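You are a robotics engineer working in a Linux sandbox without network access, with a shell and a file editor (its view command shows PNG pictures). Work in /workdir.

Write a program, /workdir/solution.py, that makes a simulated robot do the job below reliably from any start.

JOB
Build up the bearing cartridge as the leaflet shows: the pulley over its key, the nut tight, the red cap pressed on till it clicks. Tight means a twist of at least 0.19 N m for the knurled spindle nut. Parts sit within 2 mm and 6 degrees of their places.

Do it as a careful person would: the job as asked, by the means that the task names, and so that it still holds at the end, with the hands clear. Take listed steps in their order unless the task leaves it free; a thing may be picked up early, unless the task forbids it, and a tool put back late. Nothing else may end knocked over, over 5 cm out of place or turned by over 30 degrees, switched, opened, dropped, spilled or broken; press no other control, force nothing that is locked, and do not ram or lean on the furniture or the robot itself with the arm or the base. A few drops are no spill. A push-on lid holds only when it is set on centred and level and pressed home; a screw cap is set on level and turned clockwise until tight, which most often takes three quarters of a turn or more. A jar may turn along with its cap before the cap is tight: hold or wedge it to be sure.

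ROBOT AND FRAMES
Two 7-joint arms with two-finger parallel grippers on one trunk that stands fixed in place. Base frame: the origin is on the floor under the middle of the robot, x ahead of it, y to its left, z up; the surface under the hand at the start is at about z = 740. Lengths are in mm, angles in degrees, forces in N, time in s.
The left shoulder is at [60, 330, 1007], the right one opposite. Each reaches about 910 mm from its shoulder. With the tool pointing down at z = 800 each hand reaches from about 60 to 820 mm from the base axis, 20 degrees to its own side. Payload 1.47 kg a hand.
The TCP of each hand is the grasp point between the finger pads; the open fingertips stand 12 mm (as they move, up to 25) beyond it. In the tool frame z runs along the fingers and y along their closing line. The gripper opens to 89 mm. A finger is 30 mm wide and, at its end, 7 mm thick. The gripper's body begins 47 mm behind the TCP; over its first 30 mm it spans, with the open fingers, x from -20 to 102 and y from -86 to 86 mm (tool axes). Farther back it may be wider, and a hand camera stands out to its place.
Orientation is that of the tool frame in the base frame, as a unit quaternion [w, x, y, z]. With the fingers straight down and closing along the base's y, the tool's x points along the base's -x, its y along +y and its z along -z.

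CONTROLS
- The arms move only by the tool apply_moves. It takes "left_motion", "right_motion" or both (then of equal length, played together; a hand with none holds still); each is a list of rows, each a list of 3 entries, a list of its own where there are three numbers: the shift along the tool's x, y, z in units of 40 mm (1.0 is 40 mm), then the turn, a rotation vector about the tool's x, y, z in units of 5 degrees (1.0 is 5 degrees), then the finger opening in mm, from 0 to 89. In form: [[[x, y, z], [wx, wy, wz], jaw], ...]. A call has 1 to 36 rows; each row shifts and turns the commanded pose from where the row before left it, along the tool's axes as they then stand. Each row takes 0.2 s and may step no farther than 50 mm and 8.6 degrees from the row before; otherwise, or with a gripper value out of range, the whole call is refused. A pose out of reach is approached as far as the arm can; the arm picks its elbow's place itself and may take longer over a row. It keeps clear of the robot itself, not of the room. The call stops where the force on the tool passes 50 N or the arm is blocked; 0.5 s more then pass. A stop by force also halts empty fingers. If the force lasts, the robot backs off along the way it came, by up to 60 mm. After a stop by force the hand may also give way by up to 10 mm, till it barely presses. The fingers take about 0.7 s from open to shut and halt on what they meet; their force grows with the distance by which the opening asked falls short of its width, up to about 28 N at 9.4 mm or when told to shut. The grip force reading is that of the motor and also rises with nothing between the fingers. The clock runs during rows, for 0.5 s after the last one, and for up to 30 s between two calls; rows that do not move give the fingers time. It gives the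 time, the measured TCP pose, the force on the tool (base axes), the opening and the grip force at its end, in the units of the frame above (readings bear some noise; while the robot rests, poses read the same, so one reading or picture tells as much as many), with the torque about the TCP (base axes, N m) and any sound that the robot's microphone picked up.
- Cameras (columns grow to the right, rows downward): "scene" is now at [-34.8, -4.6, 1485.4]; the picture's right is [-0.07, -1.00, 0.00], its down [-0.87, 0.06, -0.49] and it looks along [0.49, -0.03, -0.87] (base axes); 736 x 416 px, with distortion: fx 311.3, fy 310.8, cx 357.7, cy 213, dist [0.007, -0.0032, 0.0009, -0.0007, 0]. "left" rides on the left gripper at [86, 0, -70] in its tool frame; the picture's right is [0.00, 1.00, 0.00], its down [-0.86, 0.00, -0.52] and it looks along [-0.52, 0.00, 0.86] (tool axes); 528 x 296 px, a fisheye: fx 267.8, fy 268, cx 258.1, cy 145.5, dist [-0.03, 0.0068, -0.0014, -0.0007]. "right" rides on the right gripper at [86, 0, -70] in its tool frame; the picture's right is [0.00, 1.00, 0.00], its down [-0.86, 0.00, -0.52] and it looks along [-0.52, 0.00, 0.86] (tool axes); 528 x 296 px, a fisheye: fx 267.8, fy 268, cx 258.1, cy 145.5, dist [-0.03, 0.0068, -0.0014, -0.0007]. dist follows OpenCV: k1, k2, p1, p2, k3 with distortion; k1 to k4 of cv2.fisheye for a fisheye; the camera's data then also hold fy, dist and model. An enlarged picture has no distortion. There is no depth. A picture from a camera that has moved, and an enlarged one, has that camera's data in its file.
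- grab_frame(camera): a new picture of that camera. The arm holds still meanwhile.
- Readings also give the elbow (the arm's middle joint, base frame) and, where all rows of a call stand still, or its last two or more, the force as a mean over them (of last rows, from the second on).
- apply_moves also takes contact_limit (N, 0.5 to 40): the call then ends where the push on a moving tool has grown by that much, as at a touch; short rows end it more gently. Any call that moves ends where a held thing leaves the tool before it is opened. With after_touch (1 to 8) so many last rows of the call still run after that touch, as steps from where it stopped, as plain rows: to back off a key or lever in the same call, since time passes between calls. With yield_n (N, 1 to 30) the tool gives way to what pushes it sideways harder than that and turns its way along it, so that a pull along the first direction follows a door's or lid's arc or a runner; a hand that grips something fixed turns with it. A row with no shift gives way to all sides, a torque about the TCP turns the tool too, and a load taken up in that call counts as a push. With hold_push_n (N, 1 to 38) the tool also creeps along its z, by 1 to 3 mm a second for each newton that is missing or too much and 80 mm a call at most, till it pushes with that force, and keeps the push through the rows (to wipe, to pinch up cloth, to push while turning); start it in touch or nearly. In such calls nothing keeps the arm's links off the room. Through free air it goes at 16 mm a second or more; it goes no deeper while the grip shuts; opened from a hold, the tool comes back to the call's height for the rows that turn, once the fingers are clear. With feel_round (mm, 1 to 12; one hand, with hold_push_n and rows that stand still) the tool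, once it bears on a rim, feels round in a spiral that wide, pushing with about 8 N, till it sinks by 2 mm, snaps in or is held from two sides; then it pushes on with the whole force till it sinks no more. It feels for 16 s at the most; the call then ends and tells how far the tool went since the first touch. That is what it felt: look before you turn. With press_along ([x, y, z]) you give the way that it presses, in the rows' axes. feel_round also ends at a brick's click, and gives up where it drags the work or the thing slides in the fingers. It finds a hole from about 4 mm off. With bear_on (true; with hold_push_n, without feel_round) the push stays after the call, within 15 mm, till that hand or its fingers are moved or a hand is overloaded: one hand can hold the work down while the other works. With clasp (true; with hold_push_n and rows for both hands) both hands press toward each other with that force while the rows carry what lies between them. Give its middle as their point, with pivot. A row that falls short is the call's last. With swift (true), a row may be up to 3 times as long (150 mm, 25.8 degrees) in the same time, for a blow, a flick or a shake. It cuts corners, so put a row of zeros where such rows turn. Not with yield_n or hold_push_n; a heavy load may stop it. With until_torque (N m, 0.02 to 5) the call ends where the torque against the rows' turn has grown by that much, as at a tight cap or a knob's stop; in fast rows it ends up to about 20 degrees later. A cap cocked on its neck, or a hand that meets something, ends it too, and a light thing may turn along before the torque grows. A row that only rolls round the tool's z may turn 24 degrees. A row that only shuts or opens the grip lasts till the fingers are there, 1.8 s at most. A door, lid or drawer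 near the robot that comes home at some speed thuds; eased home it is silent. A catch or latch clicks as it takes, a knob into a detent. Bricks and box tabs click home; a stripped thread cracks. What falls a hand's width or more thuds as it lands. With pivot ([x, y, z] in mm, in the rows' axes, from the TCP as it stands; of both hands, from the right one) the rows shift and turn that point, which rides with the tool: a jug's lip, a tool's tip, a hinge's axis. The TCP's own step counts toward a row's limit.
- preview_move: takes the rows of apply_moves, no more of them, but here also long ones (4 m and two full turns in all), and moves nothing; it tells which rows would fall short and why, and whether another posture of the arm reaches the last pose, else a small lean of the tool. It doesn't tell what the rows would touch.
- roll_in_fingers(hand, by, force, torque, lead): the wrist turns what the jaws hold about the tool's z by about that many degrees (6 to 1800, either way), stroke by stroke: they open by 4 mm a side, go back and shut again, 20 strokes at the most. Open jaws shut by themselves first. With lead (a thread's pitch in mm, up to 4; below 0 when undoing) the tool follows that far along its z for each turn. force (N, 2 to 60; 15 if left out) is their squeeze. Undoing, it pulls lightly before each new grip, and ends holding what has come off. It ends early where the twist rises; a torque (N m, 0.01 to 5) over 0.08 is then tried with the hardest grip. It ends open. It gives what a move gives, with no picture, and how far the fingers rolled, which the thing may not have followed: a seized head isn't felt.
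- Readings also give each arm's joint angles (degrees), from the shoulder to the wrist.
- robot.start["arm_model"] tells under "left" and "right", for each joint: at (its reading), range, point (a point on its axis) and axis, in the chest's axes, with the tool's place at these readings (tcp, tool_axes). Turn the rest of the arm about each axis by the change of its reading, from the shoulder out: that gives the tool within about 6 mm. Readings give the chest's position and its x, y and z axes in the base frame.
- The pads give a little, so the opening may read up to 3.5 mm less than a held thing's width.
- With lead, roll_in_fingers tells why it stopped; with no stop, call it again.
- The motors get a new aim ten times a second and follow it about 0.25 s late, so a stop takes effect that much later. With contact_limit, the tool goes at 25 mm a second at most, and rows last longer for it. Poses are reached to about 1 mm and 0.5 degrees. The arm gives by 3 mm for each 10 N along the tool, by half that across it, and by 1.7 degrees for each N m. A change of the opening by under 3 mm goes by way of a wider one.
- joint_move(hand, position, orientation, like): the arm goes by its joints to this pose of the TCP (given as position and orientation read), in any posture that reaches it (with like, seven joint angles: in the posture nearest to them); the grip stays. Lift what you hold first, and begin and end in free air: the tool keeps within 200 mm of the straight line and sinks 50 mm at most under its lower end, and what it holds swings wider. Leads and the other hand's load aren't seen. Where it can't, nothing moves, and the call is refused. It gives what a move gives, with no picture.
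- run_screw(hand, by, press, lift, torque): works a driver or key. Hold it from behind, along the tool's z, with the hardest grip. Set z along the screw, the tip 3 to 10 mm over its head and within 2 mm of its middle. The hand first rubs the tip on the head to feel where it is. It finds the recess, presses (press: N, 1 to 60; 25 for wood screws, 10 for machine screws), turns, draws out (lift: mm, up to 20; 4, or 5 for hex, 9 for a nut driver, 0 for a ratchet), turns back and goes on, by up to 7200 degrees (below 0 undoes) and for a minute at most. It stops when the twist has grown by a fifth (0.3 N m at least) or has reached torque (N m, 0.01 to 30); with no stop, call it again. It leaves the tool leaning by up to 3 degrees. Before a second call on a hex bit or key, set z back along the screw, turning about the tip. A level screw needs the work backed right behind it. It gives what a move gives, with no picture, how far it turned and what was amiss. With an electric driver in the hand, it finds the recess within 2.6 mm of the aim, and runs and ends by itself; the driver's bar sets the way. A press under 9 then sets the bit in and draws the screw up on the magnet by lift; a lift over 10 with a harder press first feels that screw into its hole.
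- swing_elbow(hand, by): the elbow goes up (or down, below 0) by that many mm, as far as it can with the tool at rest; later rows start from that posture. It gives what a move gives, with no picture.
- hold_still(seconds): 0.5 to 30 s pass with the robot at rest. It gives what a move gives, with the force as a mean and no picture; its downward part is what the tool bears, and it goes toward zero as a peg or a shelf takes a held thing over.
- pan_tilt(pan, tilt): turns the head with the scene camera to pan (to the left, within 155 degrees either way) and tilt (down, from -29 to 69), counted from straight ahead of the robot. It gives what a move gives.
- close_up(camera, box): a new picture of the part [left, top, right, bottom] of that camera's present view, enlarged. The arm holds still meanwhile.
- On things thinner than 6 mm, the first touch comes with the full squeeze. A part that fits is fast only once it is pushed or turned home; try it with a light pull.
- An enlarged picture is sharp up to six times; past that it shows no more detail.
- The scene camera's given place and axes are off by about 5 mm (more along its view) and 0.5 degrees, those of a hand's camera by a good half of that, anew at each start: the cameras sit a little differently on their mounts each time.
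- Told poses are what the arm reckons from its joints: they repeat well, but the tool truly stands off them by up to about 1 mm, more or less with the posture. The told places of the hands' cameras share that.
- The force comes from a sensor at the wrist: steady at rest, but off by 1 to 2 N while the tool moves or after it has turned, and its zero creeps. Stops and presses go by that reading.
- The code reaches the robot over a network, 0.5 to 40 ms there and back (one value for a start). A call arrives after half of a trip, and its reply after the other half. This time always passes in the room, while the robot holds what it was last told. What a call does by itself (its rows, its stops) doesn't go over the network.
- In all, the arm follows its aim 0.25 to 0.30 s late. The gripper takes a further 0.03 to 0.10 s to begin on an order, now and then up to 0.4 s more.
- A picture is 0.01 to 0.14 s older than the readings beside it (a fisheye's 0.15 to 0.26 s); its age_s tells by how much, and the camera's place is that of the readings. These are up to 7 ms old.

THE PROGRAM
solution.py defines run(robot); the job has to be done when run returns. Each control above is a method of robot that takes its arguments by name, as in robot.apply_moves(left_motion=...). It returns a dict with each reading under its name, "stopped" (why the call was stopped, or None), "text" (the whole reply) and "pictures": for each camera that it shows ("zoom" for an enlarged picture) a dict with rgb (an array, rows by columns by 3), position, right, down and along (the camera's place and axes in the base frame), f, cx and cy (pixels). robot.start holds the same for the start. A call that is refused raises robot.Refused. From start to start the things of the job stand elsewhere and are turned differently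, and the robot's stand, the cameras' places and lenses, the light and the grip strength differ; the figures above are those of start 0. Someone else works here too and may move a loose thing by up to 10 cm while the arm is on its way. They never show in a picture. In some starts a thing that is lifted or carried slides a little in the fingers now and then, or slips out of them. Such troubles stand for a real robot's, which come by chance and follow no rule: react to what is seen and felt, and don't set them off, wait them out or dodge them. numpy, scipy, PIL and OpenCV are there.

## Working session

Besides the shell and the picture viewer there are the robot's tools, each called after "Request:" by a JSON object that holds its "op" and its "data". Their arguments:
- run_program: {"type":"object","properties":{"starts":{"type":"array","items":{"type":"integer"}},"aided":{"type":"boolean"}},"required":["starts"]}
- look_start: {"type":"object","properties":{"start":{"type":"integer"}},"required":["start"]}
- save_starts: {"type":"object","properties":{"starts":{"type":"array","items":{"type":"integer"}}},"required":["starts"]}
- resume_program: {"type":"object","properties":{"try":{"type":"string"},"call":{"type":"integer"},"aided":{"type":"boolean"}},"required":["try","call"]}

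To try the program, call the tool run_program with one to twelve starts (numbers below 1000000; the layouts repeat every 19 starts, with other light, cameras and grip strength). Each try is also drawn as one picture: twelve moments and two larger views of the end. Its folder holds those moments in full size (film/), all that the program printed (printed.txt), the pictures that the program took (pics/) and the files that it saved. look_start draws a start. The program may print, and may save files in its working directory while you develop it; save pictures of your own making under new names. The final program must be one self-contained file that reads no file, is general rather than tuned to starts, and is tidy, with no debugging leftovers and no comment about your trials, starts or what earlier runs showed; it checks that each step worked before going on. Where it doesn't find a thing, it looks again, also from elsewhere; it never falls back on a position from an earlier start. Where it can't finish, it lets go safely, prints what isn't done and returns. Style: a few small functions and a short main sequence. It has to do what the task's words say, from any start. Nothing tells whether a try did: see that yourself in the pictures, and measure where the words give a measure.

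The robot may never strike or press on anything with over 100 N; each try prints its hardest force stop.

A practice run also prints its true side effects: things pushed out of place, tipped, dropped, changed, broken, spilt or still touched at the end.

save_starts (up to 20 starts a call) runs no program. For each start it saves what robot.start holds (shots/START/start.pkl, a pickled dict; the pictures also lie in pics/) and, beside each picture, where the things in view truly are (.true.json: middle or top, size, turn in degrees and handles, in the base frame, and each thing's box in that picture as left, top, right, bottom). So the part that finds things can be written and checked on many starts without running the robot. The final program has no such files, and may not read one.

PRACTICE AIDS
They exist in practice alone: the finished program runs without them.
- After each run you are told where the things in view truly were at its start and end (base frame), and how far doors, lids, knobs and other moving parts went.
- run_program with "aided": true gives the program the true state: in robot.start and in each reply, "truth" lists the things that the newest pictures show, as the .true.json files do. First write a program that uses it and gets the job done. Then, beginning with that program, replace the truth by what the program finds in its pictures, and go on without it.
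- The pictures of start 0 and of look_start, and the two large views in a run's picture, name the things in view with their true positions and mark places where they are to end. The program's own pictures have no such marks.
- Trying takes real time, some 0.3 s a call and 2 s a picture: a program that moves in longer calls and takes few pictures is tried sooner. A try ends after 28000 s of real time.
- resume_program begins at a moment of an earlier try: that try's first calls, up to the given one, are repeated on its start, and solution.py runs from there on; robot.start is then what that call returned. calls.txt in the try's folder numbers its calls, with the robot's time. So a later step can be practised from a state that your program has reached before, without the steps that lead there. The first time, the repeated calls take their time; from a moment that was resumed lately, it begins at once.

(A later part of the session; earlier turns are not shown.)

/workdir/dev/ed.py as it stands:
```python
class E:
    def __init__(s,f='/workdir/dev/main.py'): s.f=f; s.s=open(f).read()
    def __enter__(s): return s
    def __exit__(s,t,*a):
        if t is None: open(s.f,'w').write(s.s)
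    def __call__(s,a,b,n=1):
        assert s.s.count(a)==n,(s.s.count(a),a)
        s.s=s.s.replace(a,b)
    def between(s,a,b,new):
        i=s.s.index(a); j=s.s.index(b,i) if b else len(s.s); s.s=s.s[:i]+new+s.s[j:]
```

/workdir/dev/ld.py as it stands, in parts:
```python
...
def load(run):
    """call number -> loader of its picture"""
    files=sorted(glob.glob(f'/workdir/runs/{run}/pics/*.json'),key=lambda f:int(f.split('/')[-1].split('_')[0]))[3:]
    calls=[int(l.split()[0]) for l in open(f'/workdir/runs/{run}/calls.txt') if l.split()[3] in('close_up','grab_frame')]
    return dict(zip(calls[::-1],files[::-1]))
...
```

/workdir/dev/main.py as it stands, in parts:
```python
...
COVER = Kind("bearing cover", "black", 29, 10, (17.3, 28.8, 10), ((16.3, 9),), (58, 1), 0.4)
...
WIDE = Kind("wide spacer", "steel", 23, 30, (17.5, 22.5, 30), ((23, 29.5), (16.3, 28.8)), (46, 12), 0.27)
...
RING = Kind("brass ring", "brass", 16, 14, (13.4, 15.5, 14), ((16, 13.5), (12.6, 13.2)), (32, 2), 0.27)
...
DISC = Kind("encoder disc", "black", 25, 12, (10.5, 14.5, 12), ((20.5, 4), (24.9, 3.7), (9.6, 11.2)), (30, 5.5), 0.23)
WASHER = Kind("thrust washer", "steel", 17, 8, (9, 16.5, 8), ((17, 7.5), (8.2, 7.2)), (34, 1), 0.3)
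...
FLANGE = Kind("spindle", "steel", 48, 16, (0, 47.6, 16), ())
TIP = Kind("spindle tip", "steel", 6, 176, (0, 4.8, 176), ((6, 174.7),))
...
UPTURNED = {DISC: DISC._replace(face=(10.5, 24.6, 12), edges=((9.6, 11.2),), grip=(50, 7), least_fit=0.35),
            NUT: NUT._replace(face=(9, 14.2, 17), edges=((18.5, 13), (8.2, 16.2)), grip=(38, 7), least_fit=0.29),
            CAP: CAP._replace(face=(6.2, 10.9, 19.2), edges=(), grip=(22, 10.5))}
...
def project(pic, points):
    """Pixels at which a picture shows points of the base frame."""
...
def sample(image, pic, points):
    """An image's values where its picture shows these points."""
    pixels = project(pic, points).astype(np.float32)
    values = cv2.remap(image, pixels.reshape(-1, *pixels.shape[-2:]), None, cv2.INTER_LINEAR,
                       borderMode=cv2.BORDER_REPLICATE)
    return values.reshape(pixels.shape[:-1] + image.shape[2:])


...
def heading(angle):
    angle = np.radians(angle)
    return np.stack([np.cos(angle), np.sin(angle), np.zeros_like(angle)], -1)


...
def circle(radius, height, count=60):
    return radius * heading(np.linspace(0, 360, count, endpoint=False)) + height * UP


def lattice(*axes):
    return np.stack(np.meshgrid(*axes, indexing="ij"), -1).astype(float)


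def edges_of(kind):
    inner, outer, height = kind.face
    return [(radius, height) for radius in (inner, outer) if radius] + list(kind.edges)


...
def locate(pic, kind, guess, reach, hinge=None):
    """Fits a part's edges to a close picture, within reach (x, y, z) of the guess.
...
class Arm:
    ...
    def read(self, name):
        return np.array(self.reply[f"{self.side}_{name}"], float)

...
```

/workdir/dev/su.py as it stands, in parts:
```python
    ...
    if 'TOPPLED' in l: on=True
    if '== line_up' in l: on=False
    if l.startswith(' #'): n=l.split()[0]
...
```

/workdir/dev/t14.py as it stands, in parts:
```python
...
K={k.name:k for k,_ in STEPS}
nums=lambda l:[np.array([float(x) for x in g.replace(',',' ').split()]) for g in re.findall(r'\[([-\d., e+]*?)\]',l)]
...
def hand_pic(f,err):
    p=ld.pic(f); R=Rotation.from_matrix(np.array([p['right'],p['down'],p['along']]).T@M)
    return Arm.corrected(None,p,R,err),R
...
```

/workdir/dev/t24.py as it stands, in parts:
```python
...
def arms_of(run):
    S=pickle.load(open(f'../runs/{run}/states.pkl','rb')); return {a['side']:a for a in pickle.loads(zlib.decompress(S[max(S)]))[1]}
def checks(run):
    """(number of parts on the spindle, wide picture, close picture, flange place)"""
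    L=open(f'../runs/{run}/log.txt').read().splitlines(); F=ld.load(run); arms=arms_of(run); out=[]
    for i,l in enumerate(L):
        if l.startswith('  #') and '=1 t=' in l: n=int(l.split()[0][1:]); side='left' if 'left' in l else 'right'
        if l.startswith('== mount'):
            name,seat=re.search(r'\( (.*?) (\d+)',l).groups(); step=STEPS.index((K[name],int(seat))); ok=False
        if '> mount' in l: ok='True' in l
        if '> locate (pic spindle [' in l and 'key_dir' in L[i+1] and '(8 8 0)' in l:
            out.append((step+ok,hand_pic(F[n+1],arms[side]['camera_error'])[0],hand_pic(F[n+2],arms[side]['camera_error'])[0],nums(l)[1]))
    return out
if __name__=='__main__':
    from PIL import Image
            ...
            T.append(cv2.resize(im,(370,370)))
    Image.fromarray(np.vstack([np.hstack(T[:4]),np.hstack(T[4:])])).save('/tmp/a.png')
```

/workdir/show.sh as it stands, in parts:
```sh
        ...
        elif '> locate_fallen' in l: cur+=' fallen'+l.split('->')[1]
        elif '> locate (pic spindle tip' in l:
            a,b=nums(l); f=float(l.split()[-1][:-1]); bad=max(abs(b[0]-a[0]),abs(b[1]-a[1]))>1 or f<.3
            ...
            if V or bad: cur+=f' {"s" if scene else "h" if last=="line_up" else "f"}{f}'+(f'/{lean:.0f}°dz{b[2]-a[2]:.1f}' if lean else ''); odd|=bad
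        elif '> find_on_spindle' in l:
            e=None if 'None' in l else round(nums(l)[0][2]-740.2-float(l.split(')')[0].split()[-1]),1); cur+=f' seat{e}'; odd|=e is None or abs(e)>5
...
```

```bash
cd /workdir/dev; cat > t38.py <<'E'
from t24 import *
from PIL import Image
def tips(run):
    L=open(f'../runs/{run}/log.txt').read().splitlines(); F=ld.load(run); arms=arms_of(run); out=[]
    for i,l in enumerate(L):
        if l.startswith('  #'): n=int(l.split()[0][1:])
        if l.startswith('== line_up'): side=l.split('( (')[1].split()[1]; name=l.split(') ')[1]
        if '> locate (pic spindle tip' in l and '(4 4 0)' in l:
            out.append((name,n+2,lambda n=n,side=side:hand_pic(F[n+2],arms[side]['camera_error'])[0],*nums(l),float(l.split()[-1][:-1])))
    return out
def checks(run):
    L=open(f'../runs/{run}/log.txt').read().splitlines(); F=ld.load(run); arms=arms_of(run); out=[]
    for i,l in enumerate(L):
        if l.startswith('  #') and '=1 t=' in l: n=int(l.split()[0][1:]); side='left' if 'left' in l else 'right'
        if '> locate (pic spindle [' in l: foot=nums(l)[1]
        if '> find_on_spindle' in l:
            name,seat=re.search(r'\( (.*?) (\d+)',l).groups()
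            out.append((K[name],int(seat),lambda n=n,side=side:hand_pic(F[n+1],arms[side]['camera_error'])[0],foot,(nums(l)+[None])[0]))
    return out
def draw(pic,sets,size=440):
    im=cv2.resize((255*(pic['rgb']/255.)**.7).astype(np.uint8),None,fx=2,fy=2)
    for pts,c in sets:
        for u,v in project(pic,pts): cv2.circle(im,(int(round(2*u+.5)),int(round(2*v+.5))),2,c,-1)
    return cv2.resize(im,(size,size),interpolation=cv2.INTER_AREA)
ring=lambda k,p:np.vstack([p+circle(r,h,14) for r,h in edges_of(k)])
if __name__=='__main__':
    T=[]
    for run in ('027_start63','027_start66','027_start64','027_start67'):
        for name,n,pic,a,b,f in tips(run):
            if abs(a-b).max()>1.15: T.append(draw(pic(),[(ring(TIP,a),(0,255,0)),(ring(TIP,b),(255,0,0))])); print(run,name,n,a,b,f)
    for run,k in (('027_start67',0),('027_start67',1),('027_start68',0)):
        kind,seat,pic,foot,place=checks(run)[k]; print(foot,place)
        T.append(draw(pic(),[(ring(FLANGE,foot),(0,255,0)),(ring(kind,place),(255,0,0))]))
    T=(T+[0*T[0]]*8)[:8]
    Image.fromarray(np.vstack([np.hstack(T[:4]),np.hstack(T[4:])])).save('/tmp/a.png')
E
python3 t38.py
```

```text
027_start63 spindle nut 589 [440.8  70.3 740.1] [438.6  68.2 740.1] 0.3
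027_start66 spindle nut 616 [440.8  21.  739. ] [443.2  23.2 739. ] 0.35
027_start64 toothed pulley 495 [491.2  69.7 738.1] [492.4  69.7 738.1] 0.54
027_start64 thrust washer 573 [492.4  69.7 738.1] [491.2  69.8 738.1] 0.51
027_start67 spindle housing 424 [491.  -78.2 742.1] [489.6 -78.4 742.1] 0.44
[490.6 -78.2 742.1] [490.6 -78.7 760.1]
[490.5 -78.2 742.1] [491.  -78.7 771.6]
[440.9 -30.9 739.6] [440.9 -30.4 760.1]
```

View /tmp/a.png

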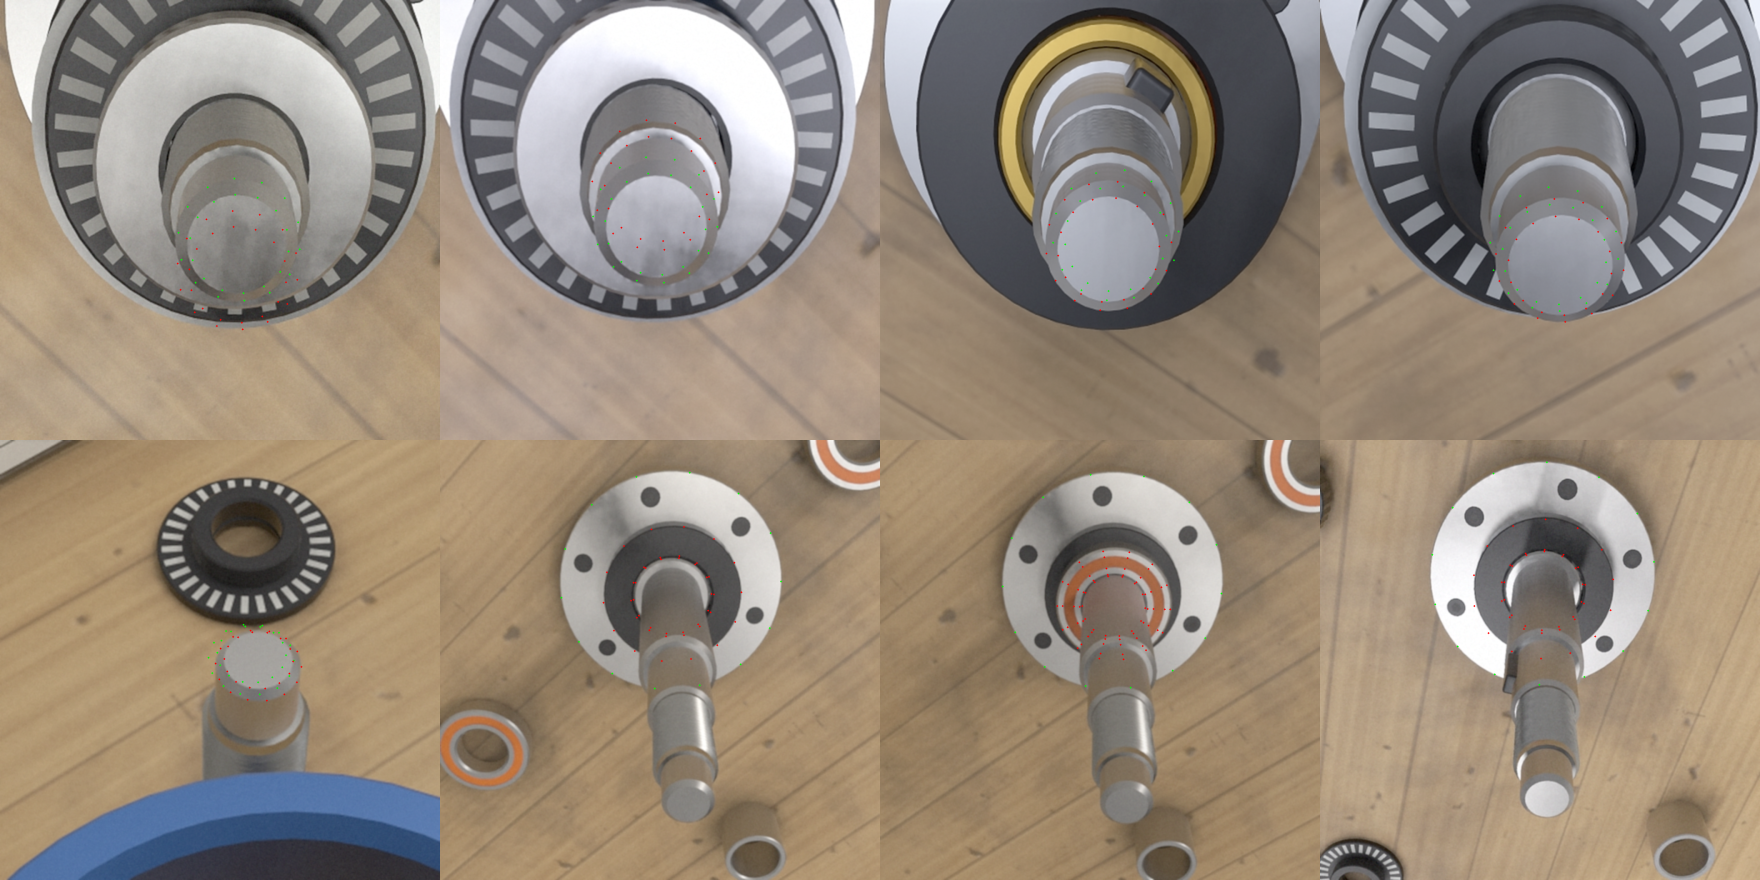

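```bash
cd /workdir/dev; cat > t39.py <<'E'
from t38 import *
import main
def one(run):
    out=[]
    for name,n,pic,a,b,f in tips(run):
        p=pic(); r=[]
        for sat in (0.4,0.15,0.07):
            def contrast(image, pic, one_side, other_side, summary=np.mean):
                step = np.linalg.norm(sample(image, pic, one_side) - sample(image, pic, other_side), axis=-1)
                return summary(step / (step + sat), axis=-1)
            main.contrast=contrast
            near=locate(p,TIP,a,(1.4,1.4,0)); far=locate(p,TIP,a,(4,4,0))
            wrong=max(locate(p,TIP,a+4.5*heading(t),(1.4,1.4,0))[2] for t in (0,90,180,270))
            r+=[np.linalg.norm(near[0]-a),near[2],np.linalg.norm(far[0]-a),far[2],wrong]
        out.append((run,name,r))
    return out
if __name__=='__main__':
    R=sum(Pool(2).map(one,[r.split('/')[-1] for r in sorted(glob.glob('../runs/02[57]_*'))]),[])
    A=np.array([r for _,_,r in R]); np.set_printoptions(precision=2,linewidth=200)
    print(len(A)); print(np.percentile(A,[0,1,10,50,90,99,100],axis=0))
    for run,name,r in R:
        if max(r[0],r[2],r[7],r[12])>1.7 or r[1]<.3: print(run,name,np.array(r))
E
timeout 570 python3 t39.py
```

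```text
315
[[0.02 0.31 0.02 0.3  0.16 0.02 0.46 0.02 0.47 0.29 0.01 0.56 0.01 0.59 0.39]
 [0.04 0.38 0.04 0.36 0.17 0.03 0.55 0.03 0.55 0.29 0.03 0.62 0.03 0.63 0.4 ]
 [0.13 0.4  0.13 0.4  0.18 0.13 0.63 0.13 0.63 0.31 0.14 0.77 0.13 0.77 0.42]
 [0.37 0.48 0.38 0.48 0.23 0.38 0.69 0.38 0.69 0.37 0.39 0.82 0.38 0.82 0.49]
 [0.74 0.59 0.75 0.59 0.36 0.76 0.77 0.76 0.77 0.52 0.82 0.87 0.83 0.87 0.64]
 [1.19 0.63 1.36 0.63 0.44 1.22 0.81 1.36 0.81 0.58 1.37 0.9  1.96 0.9  0.69]
 [1.97 0.66 3.05 0.66 0.45 1.95 0.83 3.26 0.83 0.6  1.93 0.91 3.26 0.91 0.7 ]]
025_start35 spindle nut [0.44 0.46 0.44 0.46 0.35 0.43 0.65 0.43 0.65 0.52 0.48 0.78 1.98 0.65 0.65]
025_start44 spindle nut [0.14 0.44 1.81 0.34 0.33 0.15 0.65 0.15 0.65 0.48 0.15 0.78 1.81 0.65 0.63]
025_start46 spindle nut [0.44 0.47 2.23 0.34 0.32 0.44 0.67 2.17 0.5  0.48 0.43 0.79 2.58 0.61 0.61]
027_start63 spindle nut [1.97 0.31 3.05 0.3  0.31 1.95 0.48 2.91 0.47 0.48 1.93 0.62 2.9  0.6  0.61]
027_start66 spindle nut [0.27 0.51 0.27 0.51 0.33 0.28 0.7  3.26 0.53 0.53 0.28 0.82 3.26 0.66 0.61]
```

```bash
cd /workdir/dev; python3 - <<'E'
from ed import E
with E() as rep:
    rep('''    shifts = lattice(*(np.linspace(-r, r, 2 * round(r / 0.7) + 1) for r in reach))
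''','''    step = 0.35 if kind is TIP else 0.7
    shifts = lattice(*(np.linspace(-r, r, 2 * round(r / step) + 1) for r in reach))
''')
    rep('''    for gap in (0.6, 0.25):
        image =''','''    for gap in (step - 0.1, 0.25):
        image =''')
    rep('cell.foot[2] + seat + 7','cell.foot[2] + seat + 9')
E
cat > t39.py <<'E'
from t38 import *
def one(run):
    out=[]; rng=np.random.default_rng(1)
    for name,n,pic,a,b,f in tips(run):
        p=pic(); R=[locate(p,TIP,a+np.append(rng.uniform(-2.5,2.5,2),0),(4,4,0)) for _ in range(5)]
        out.append((run,name,[max(np.linalg.norm(r[0]-a) for r in R),np.ptp([r[0] for r in R],axis=0).max(),min(r[2] for r in R),f]))
    return out
if __name__=='__main__':
    R=sum(Pool(2).map(one,[r.split('/')[-1] for r in sorted(glob.glob('../runs/02[57]_*'))]),[])
    A=np.array([r for _,_,r in R]); np.set_printoptions(precision=2,linewidth=200)
    print(len(A)); print(np.percentile(A,[0,1,10,50,90,99,100],axis=0))
    for run,name,r in R:
        if r[0]>1.7 or r[1]>.4: print(run,name,np.array(r))
E
timeout 570 python3 t39.py; cat > t40.py <<'E'
from t24 import *
from collections import defaultdict
D=defaultdict(list)
for r in sorted(glob.glob('../runs/02[57]_*')):
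    L=open(r+'/log.txt').read().splitlines()
    fit=lambda l:float(l.split()[-1][:-1])
    for i,l in enumerate(L):
        if '> locate (' not in l: continue
        name=re.search(r'pic (.*?) \[',l)[1]
        if '(12 12 0)' in l or '(5 5 0)' in l: D[name,'inspect'].append(fit(l))
        if '(6 6 6)' in l: D[name,'held'].append(max(fit(l),fit(L[i-1])))
        if '(4 4 0)' in l and '(4 4 0)' in L[i-1]: k=K[name]; D[name,'upright margin'].append(round(fit(l)-k.least_fit-fit(L[i-1])+UPTURNED[k].least_fit,2))
        if name=='spindle' and '(8 8 0)' in l: D[name,'flange'].append(fit(l))
for k in sorted(D): print(k,len(D[k]),sorted(D[k])[:12],np.median(D[k]).round(2))
E
python3 t40.py
```

```text
315
[[0.02 0.   0.35 0.3 ]
 [0.04 0.   0.38 0.35]
 [0.14 0.01 0.4  0.4 ]
 [0.37 0.01 0.48 0.48]
 [0.72 0.01 0.59 0.59]
 [1.18 0.03 0.63 0.63]
 [1.39 0.09 0.66 0.66]]
('ball bearing', 'held') 70 [0.62, 0.64, 0.64, 0.64, 0.64, 0.65, 0.65, 0.65, 0.65, 0.65, 0.65, 0.66] 0.68
('ball bearing', 'inspect') 180 [0.05, 0.06, 0.07, 0.47, 0.52, 0.52, 0.53, 0.54, 0.54, 0.55, 0.55, 0.55] 0.66
('bearing cover', 'held') 46 [0.61, 0.61, 0.63, 0.64, 0.64, 0.64, 0.65, 0.65, 0.65, 0.65, 0.66, 0.66] 0.67
('bearing cover', 'inspect') 106 [0.36, 0.45, 0.49, 0.49, 0.49, 0.52, 0.53, 0.53, 0.53, 0.54, 0.54, 0.54] 0.65
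('brass ring', 'held') 22 [0.61, 0.61, 0.61, 0.62, 0.62, 0.63, 0.63, 0.63, 0.63, 0.63, 0.63, 0.63] 0.63
('brass ring', 'inspect') 56 [0.39, 0.42, 0.42, 0.48, 0.49, 0.49, 0.49, 0.5, 0.5, 0.51, 0.51, 0.51] 0.58
('encoder disc', 'held') 22 [0.36, 0.38, 0.38, 0.38, 0.39, 0.39, 0.39, 0.39, 0.39, 0.4, 0.4, 0.4] 0.4
('encoder disc', 'inspect') 58 [0.05, 0.3, 0.3, 0.31, 0.32, 0.33, 0.34, 0.36, 0.36, 0.37, 0.37, 0.37] 0.42
('encoder disc', 'upright margin') 25 [0.13, 0.14, 0.14, 0.14, 0.15, 0.15, 0.15, 0.15, 0.16, 0.16, 0.16, 0.16] 0.16
('end cap', 'held') 21 [0.49, 0.5, 0.5, 0.51, 0.51, 0.52, 0.52, 0.52, 0.53, 0.53, 0.53, 0.53] 0.53
('end cap', 'inspect') 54 [0.08, 0.09, 0.24, 0.25, 0.42, 0.43, 0.43, 0.43, 0.44, 0.45, 0.45, 0.45] 0.5
('end cap', 'upright margin') 22 [0.15, 0.16, 0.16, 0.17, 0.18, 0.18, 0.19, 0.19, 0.19, 0.2, 0.2, 0.2] 0.2
('narrow spacer', 'held') 23 [0.57, 0.57, 0.58, 0.58, 0.59, 0.59, 0.59, 0.6, 0.61, 0.61, 0.64, 0.64] 0.64
('narrow spacer', 'inspect') 50 [0.54, 0.55, 0.55, 0.56, 0.57, 0.57, 0.58, 0.59, 0.59, 0.59, 0.59, 0.59] 0.61
('spindle', 'flange') 567 [0.26, 0.27, 0.27, 0.28, 0.28, 0.28, 0.28, 0.28, 0.29, 0.29, 0.3, 0.3] 0.49
('spindle housing', 'held') 22 [0.56, 0.58, 0.58, 0.59, 0.59, 0.59, 0.6, 0.6, 0.6, 0.61, 0.61, 0.61] 0.61
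('spindle housing', 'inspect') 50 [0.52, 0.52, 0.54, 0.55, 0.56, 0.57, 0.57, 0.58, 0.58, 0.58, 0.58, 0.58] 0.61
('spindle nut', 'held') 22 [0.41, 0.45, 0.46, 0.47, 0.47, 0.47, 0.47, 0.47, 0.48, 0.48, 0.48, 0.48] 0.48
('spindle nut', 'inspect') 70 [0.43, 0.44, 0.44, 0.44, 0.44, 0.44, 0.44, 0.45, 0.45, 0.46, 0.46, 0.46] 0.5
('spindle nut', 'upright margin') 29 [-0.08, -0.08, -0.07, -0.07, -0.07, -0.07, 0.12, 0.13, 0.13, 0.14, 0.14, 0.14] 0.15
('thrust washer', 'held') 22 [0.45, 0.46, 0.46, 0.47, 0.47, 0.47, 0.48, 0.48, 0.48, 0.48, 0.48, 0.48] 0.48
('thrust washer', 'inspect') 46 [0.4, 0.46, 0.46, 0.47, 0.47, 0.48, 0.48, 0.48, 0.49, 0.5, 0.5, 0.51] 0.57
('toothed pulley', 'held') 22 [0.34, 0.34, 0.34, 0.36, 0.36, 0.36, 0.37, 0.38, 0.38, 0.39, 0.4, 0.42] 0.41
('toothed pulley', 'inspect') 94 [0.45, 0.47, 0.48, 0.49, 0.49, 0.49, 0.49, 0.49, 0.5, 0.5, 0.5, 0.5] 0.57
('wide spacer', 'held') 23 [0.55, 0.55, 0.56, 0.57, 0.57, 0.57, 0.57, 0.58, 0.58, 0.58, 0.58, 0.58] 0.58
('wide spacer', 'inspect') 52 [0.06, 0.36, 0.41, 0.42, 0.43, 0.44, 0.44, 0.44, 0.45, 0.46, 0.47, 0.47] 0.53
```

```bash
cd /workdir/dev; cat > t41.py <<'E'
from t38 import *
def items(run):
    L=open(f'../runs/{run}/log.txt').read().splitlines(); F=ld.load(run); arms=arms_of(run)
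    for i,l in enumerate(L):
        if l.startswith('  #') and '=1 t=' in l: n=int(l.split()[0][1:]); side='left' if 'left' in l else 'right'
        if '> locate (' in l and re.search(r'\((12 12|5 5|8 8) 0\)',l) and n>43:
            name=re.search(r'pic (.*?) \[',l)[1]
            yield run,n,K.get(name,FLANGE),int(re.search(r'\((\d+) \d+ 0\)',l)[1]),(lambda n=n,side=side:hand_pic(F[n+1],arms[side]['camera_error'])[0]),*nums(l),float(l.split()[-1][:-1])
if __name__=='__main__':
    R=[x for r in sorted(glob.glob('../runs/02[57]_*')) for x in items(r.split('/')[-1])]
    T=[]
    for kind,c in ((DISC,6),(FLANGE,5),(COVER,1),(WIDE,1),(RING,1),(WASHER,1)):
        for run,n,k,reach,pic,a,b,f in sorted([x for x in R if x[2] is kind and x[-1]>.1],key=lambda x:x[-1])[:c]:
            print(run,n,k.name,reach,a,b,f); T.append(draw(pic(),[(ring(k,b),(255,0,0))],330))
    Image.fromarray(np.vstack([np.hstack(T[i:i+5]) for i in (0,5,10)])).save('/tmp/a.png')
E
python3 t41.py
```

```text
027_start67 659 encoder disc 5 [ 617.1 -171.5  740. ] [ 617.5 -171.4  740. ] 0.3
027_start67 691 encoder disc 5 [ 620.  -173.6  740. ] [ 620.6 -173.4  740. ] 0.3
027_start67 656 encoder disc 12 [ 617. -172.  740.] [ 617.1 -171.5  740. ] 0.31
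027_start67 688 encoder disc 12 [ 614. -172.  740.] [ 620.  -173.6  740. ] 0.32
025_start29 519 encoder disc 5 [ 614.8 -174.4  740. ] [ 615.2 -174.6  740. ] 0.33
025_start29 516 encoder disc 12 [ 616. -174.  740.] [ 614.8 -174.4  740. ] 0.34
027_start68 408 spindle 8 [441.2 -30.7 740. ] [441.5 -30.5 740. ] 0.3
025_start24 520 spindle 8 [542.1  19.1 740.3] [542.5  18.8 740.3] 0.32
027_start67 676 spindle 8 [491.7 -77.7 742.1] [491.9 -77.1 742.1] 0.32
027_start68 372 spindle 8 [441.2 -30.7 740. ] [441.7 -30.4 740. ] 0.32
027_start70 452 spindle 8 [491.4 -30.4 740.1] [491.4 -30.3 740.1] 0.32
025_start38 421 bearing cover 5 [ 299.2 -159.9  740. ] [ 299.4 -160.2  740. ] 0.36
027_start64 244 wide spacer 5 [494.5 415.9 740. ] [494.1 415.6 740. ] 0.36
027_start64 366 brass ring 5 [372.6 263.4 740. ] [372.7 262.4 740. ] 0.39
027_start66 566 thrust washer 12 [342.  -4. 740.] [340.4  -5.5 740. ] 0.4
```

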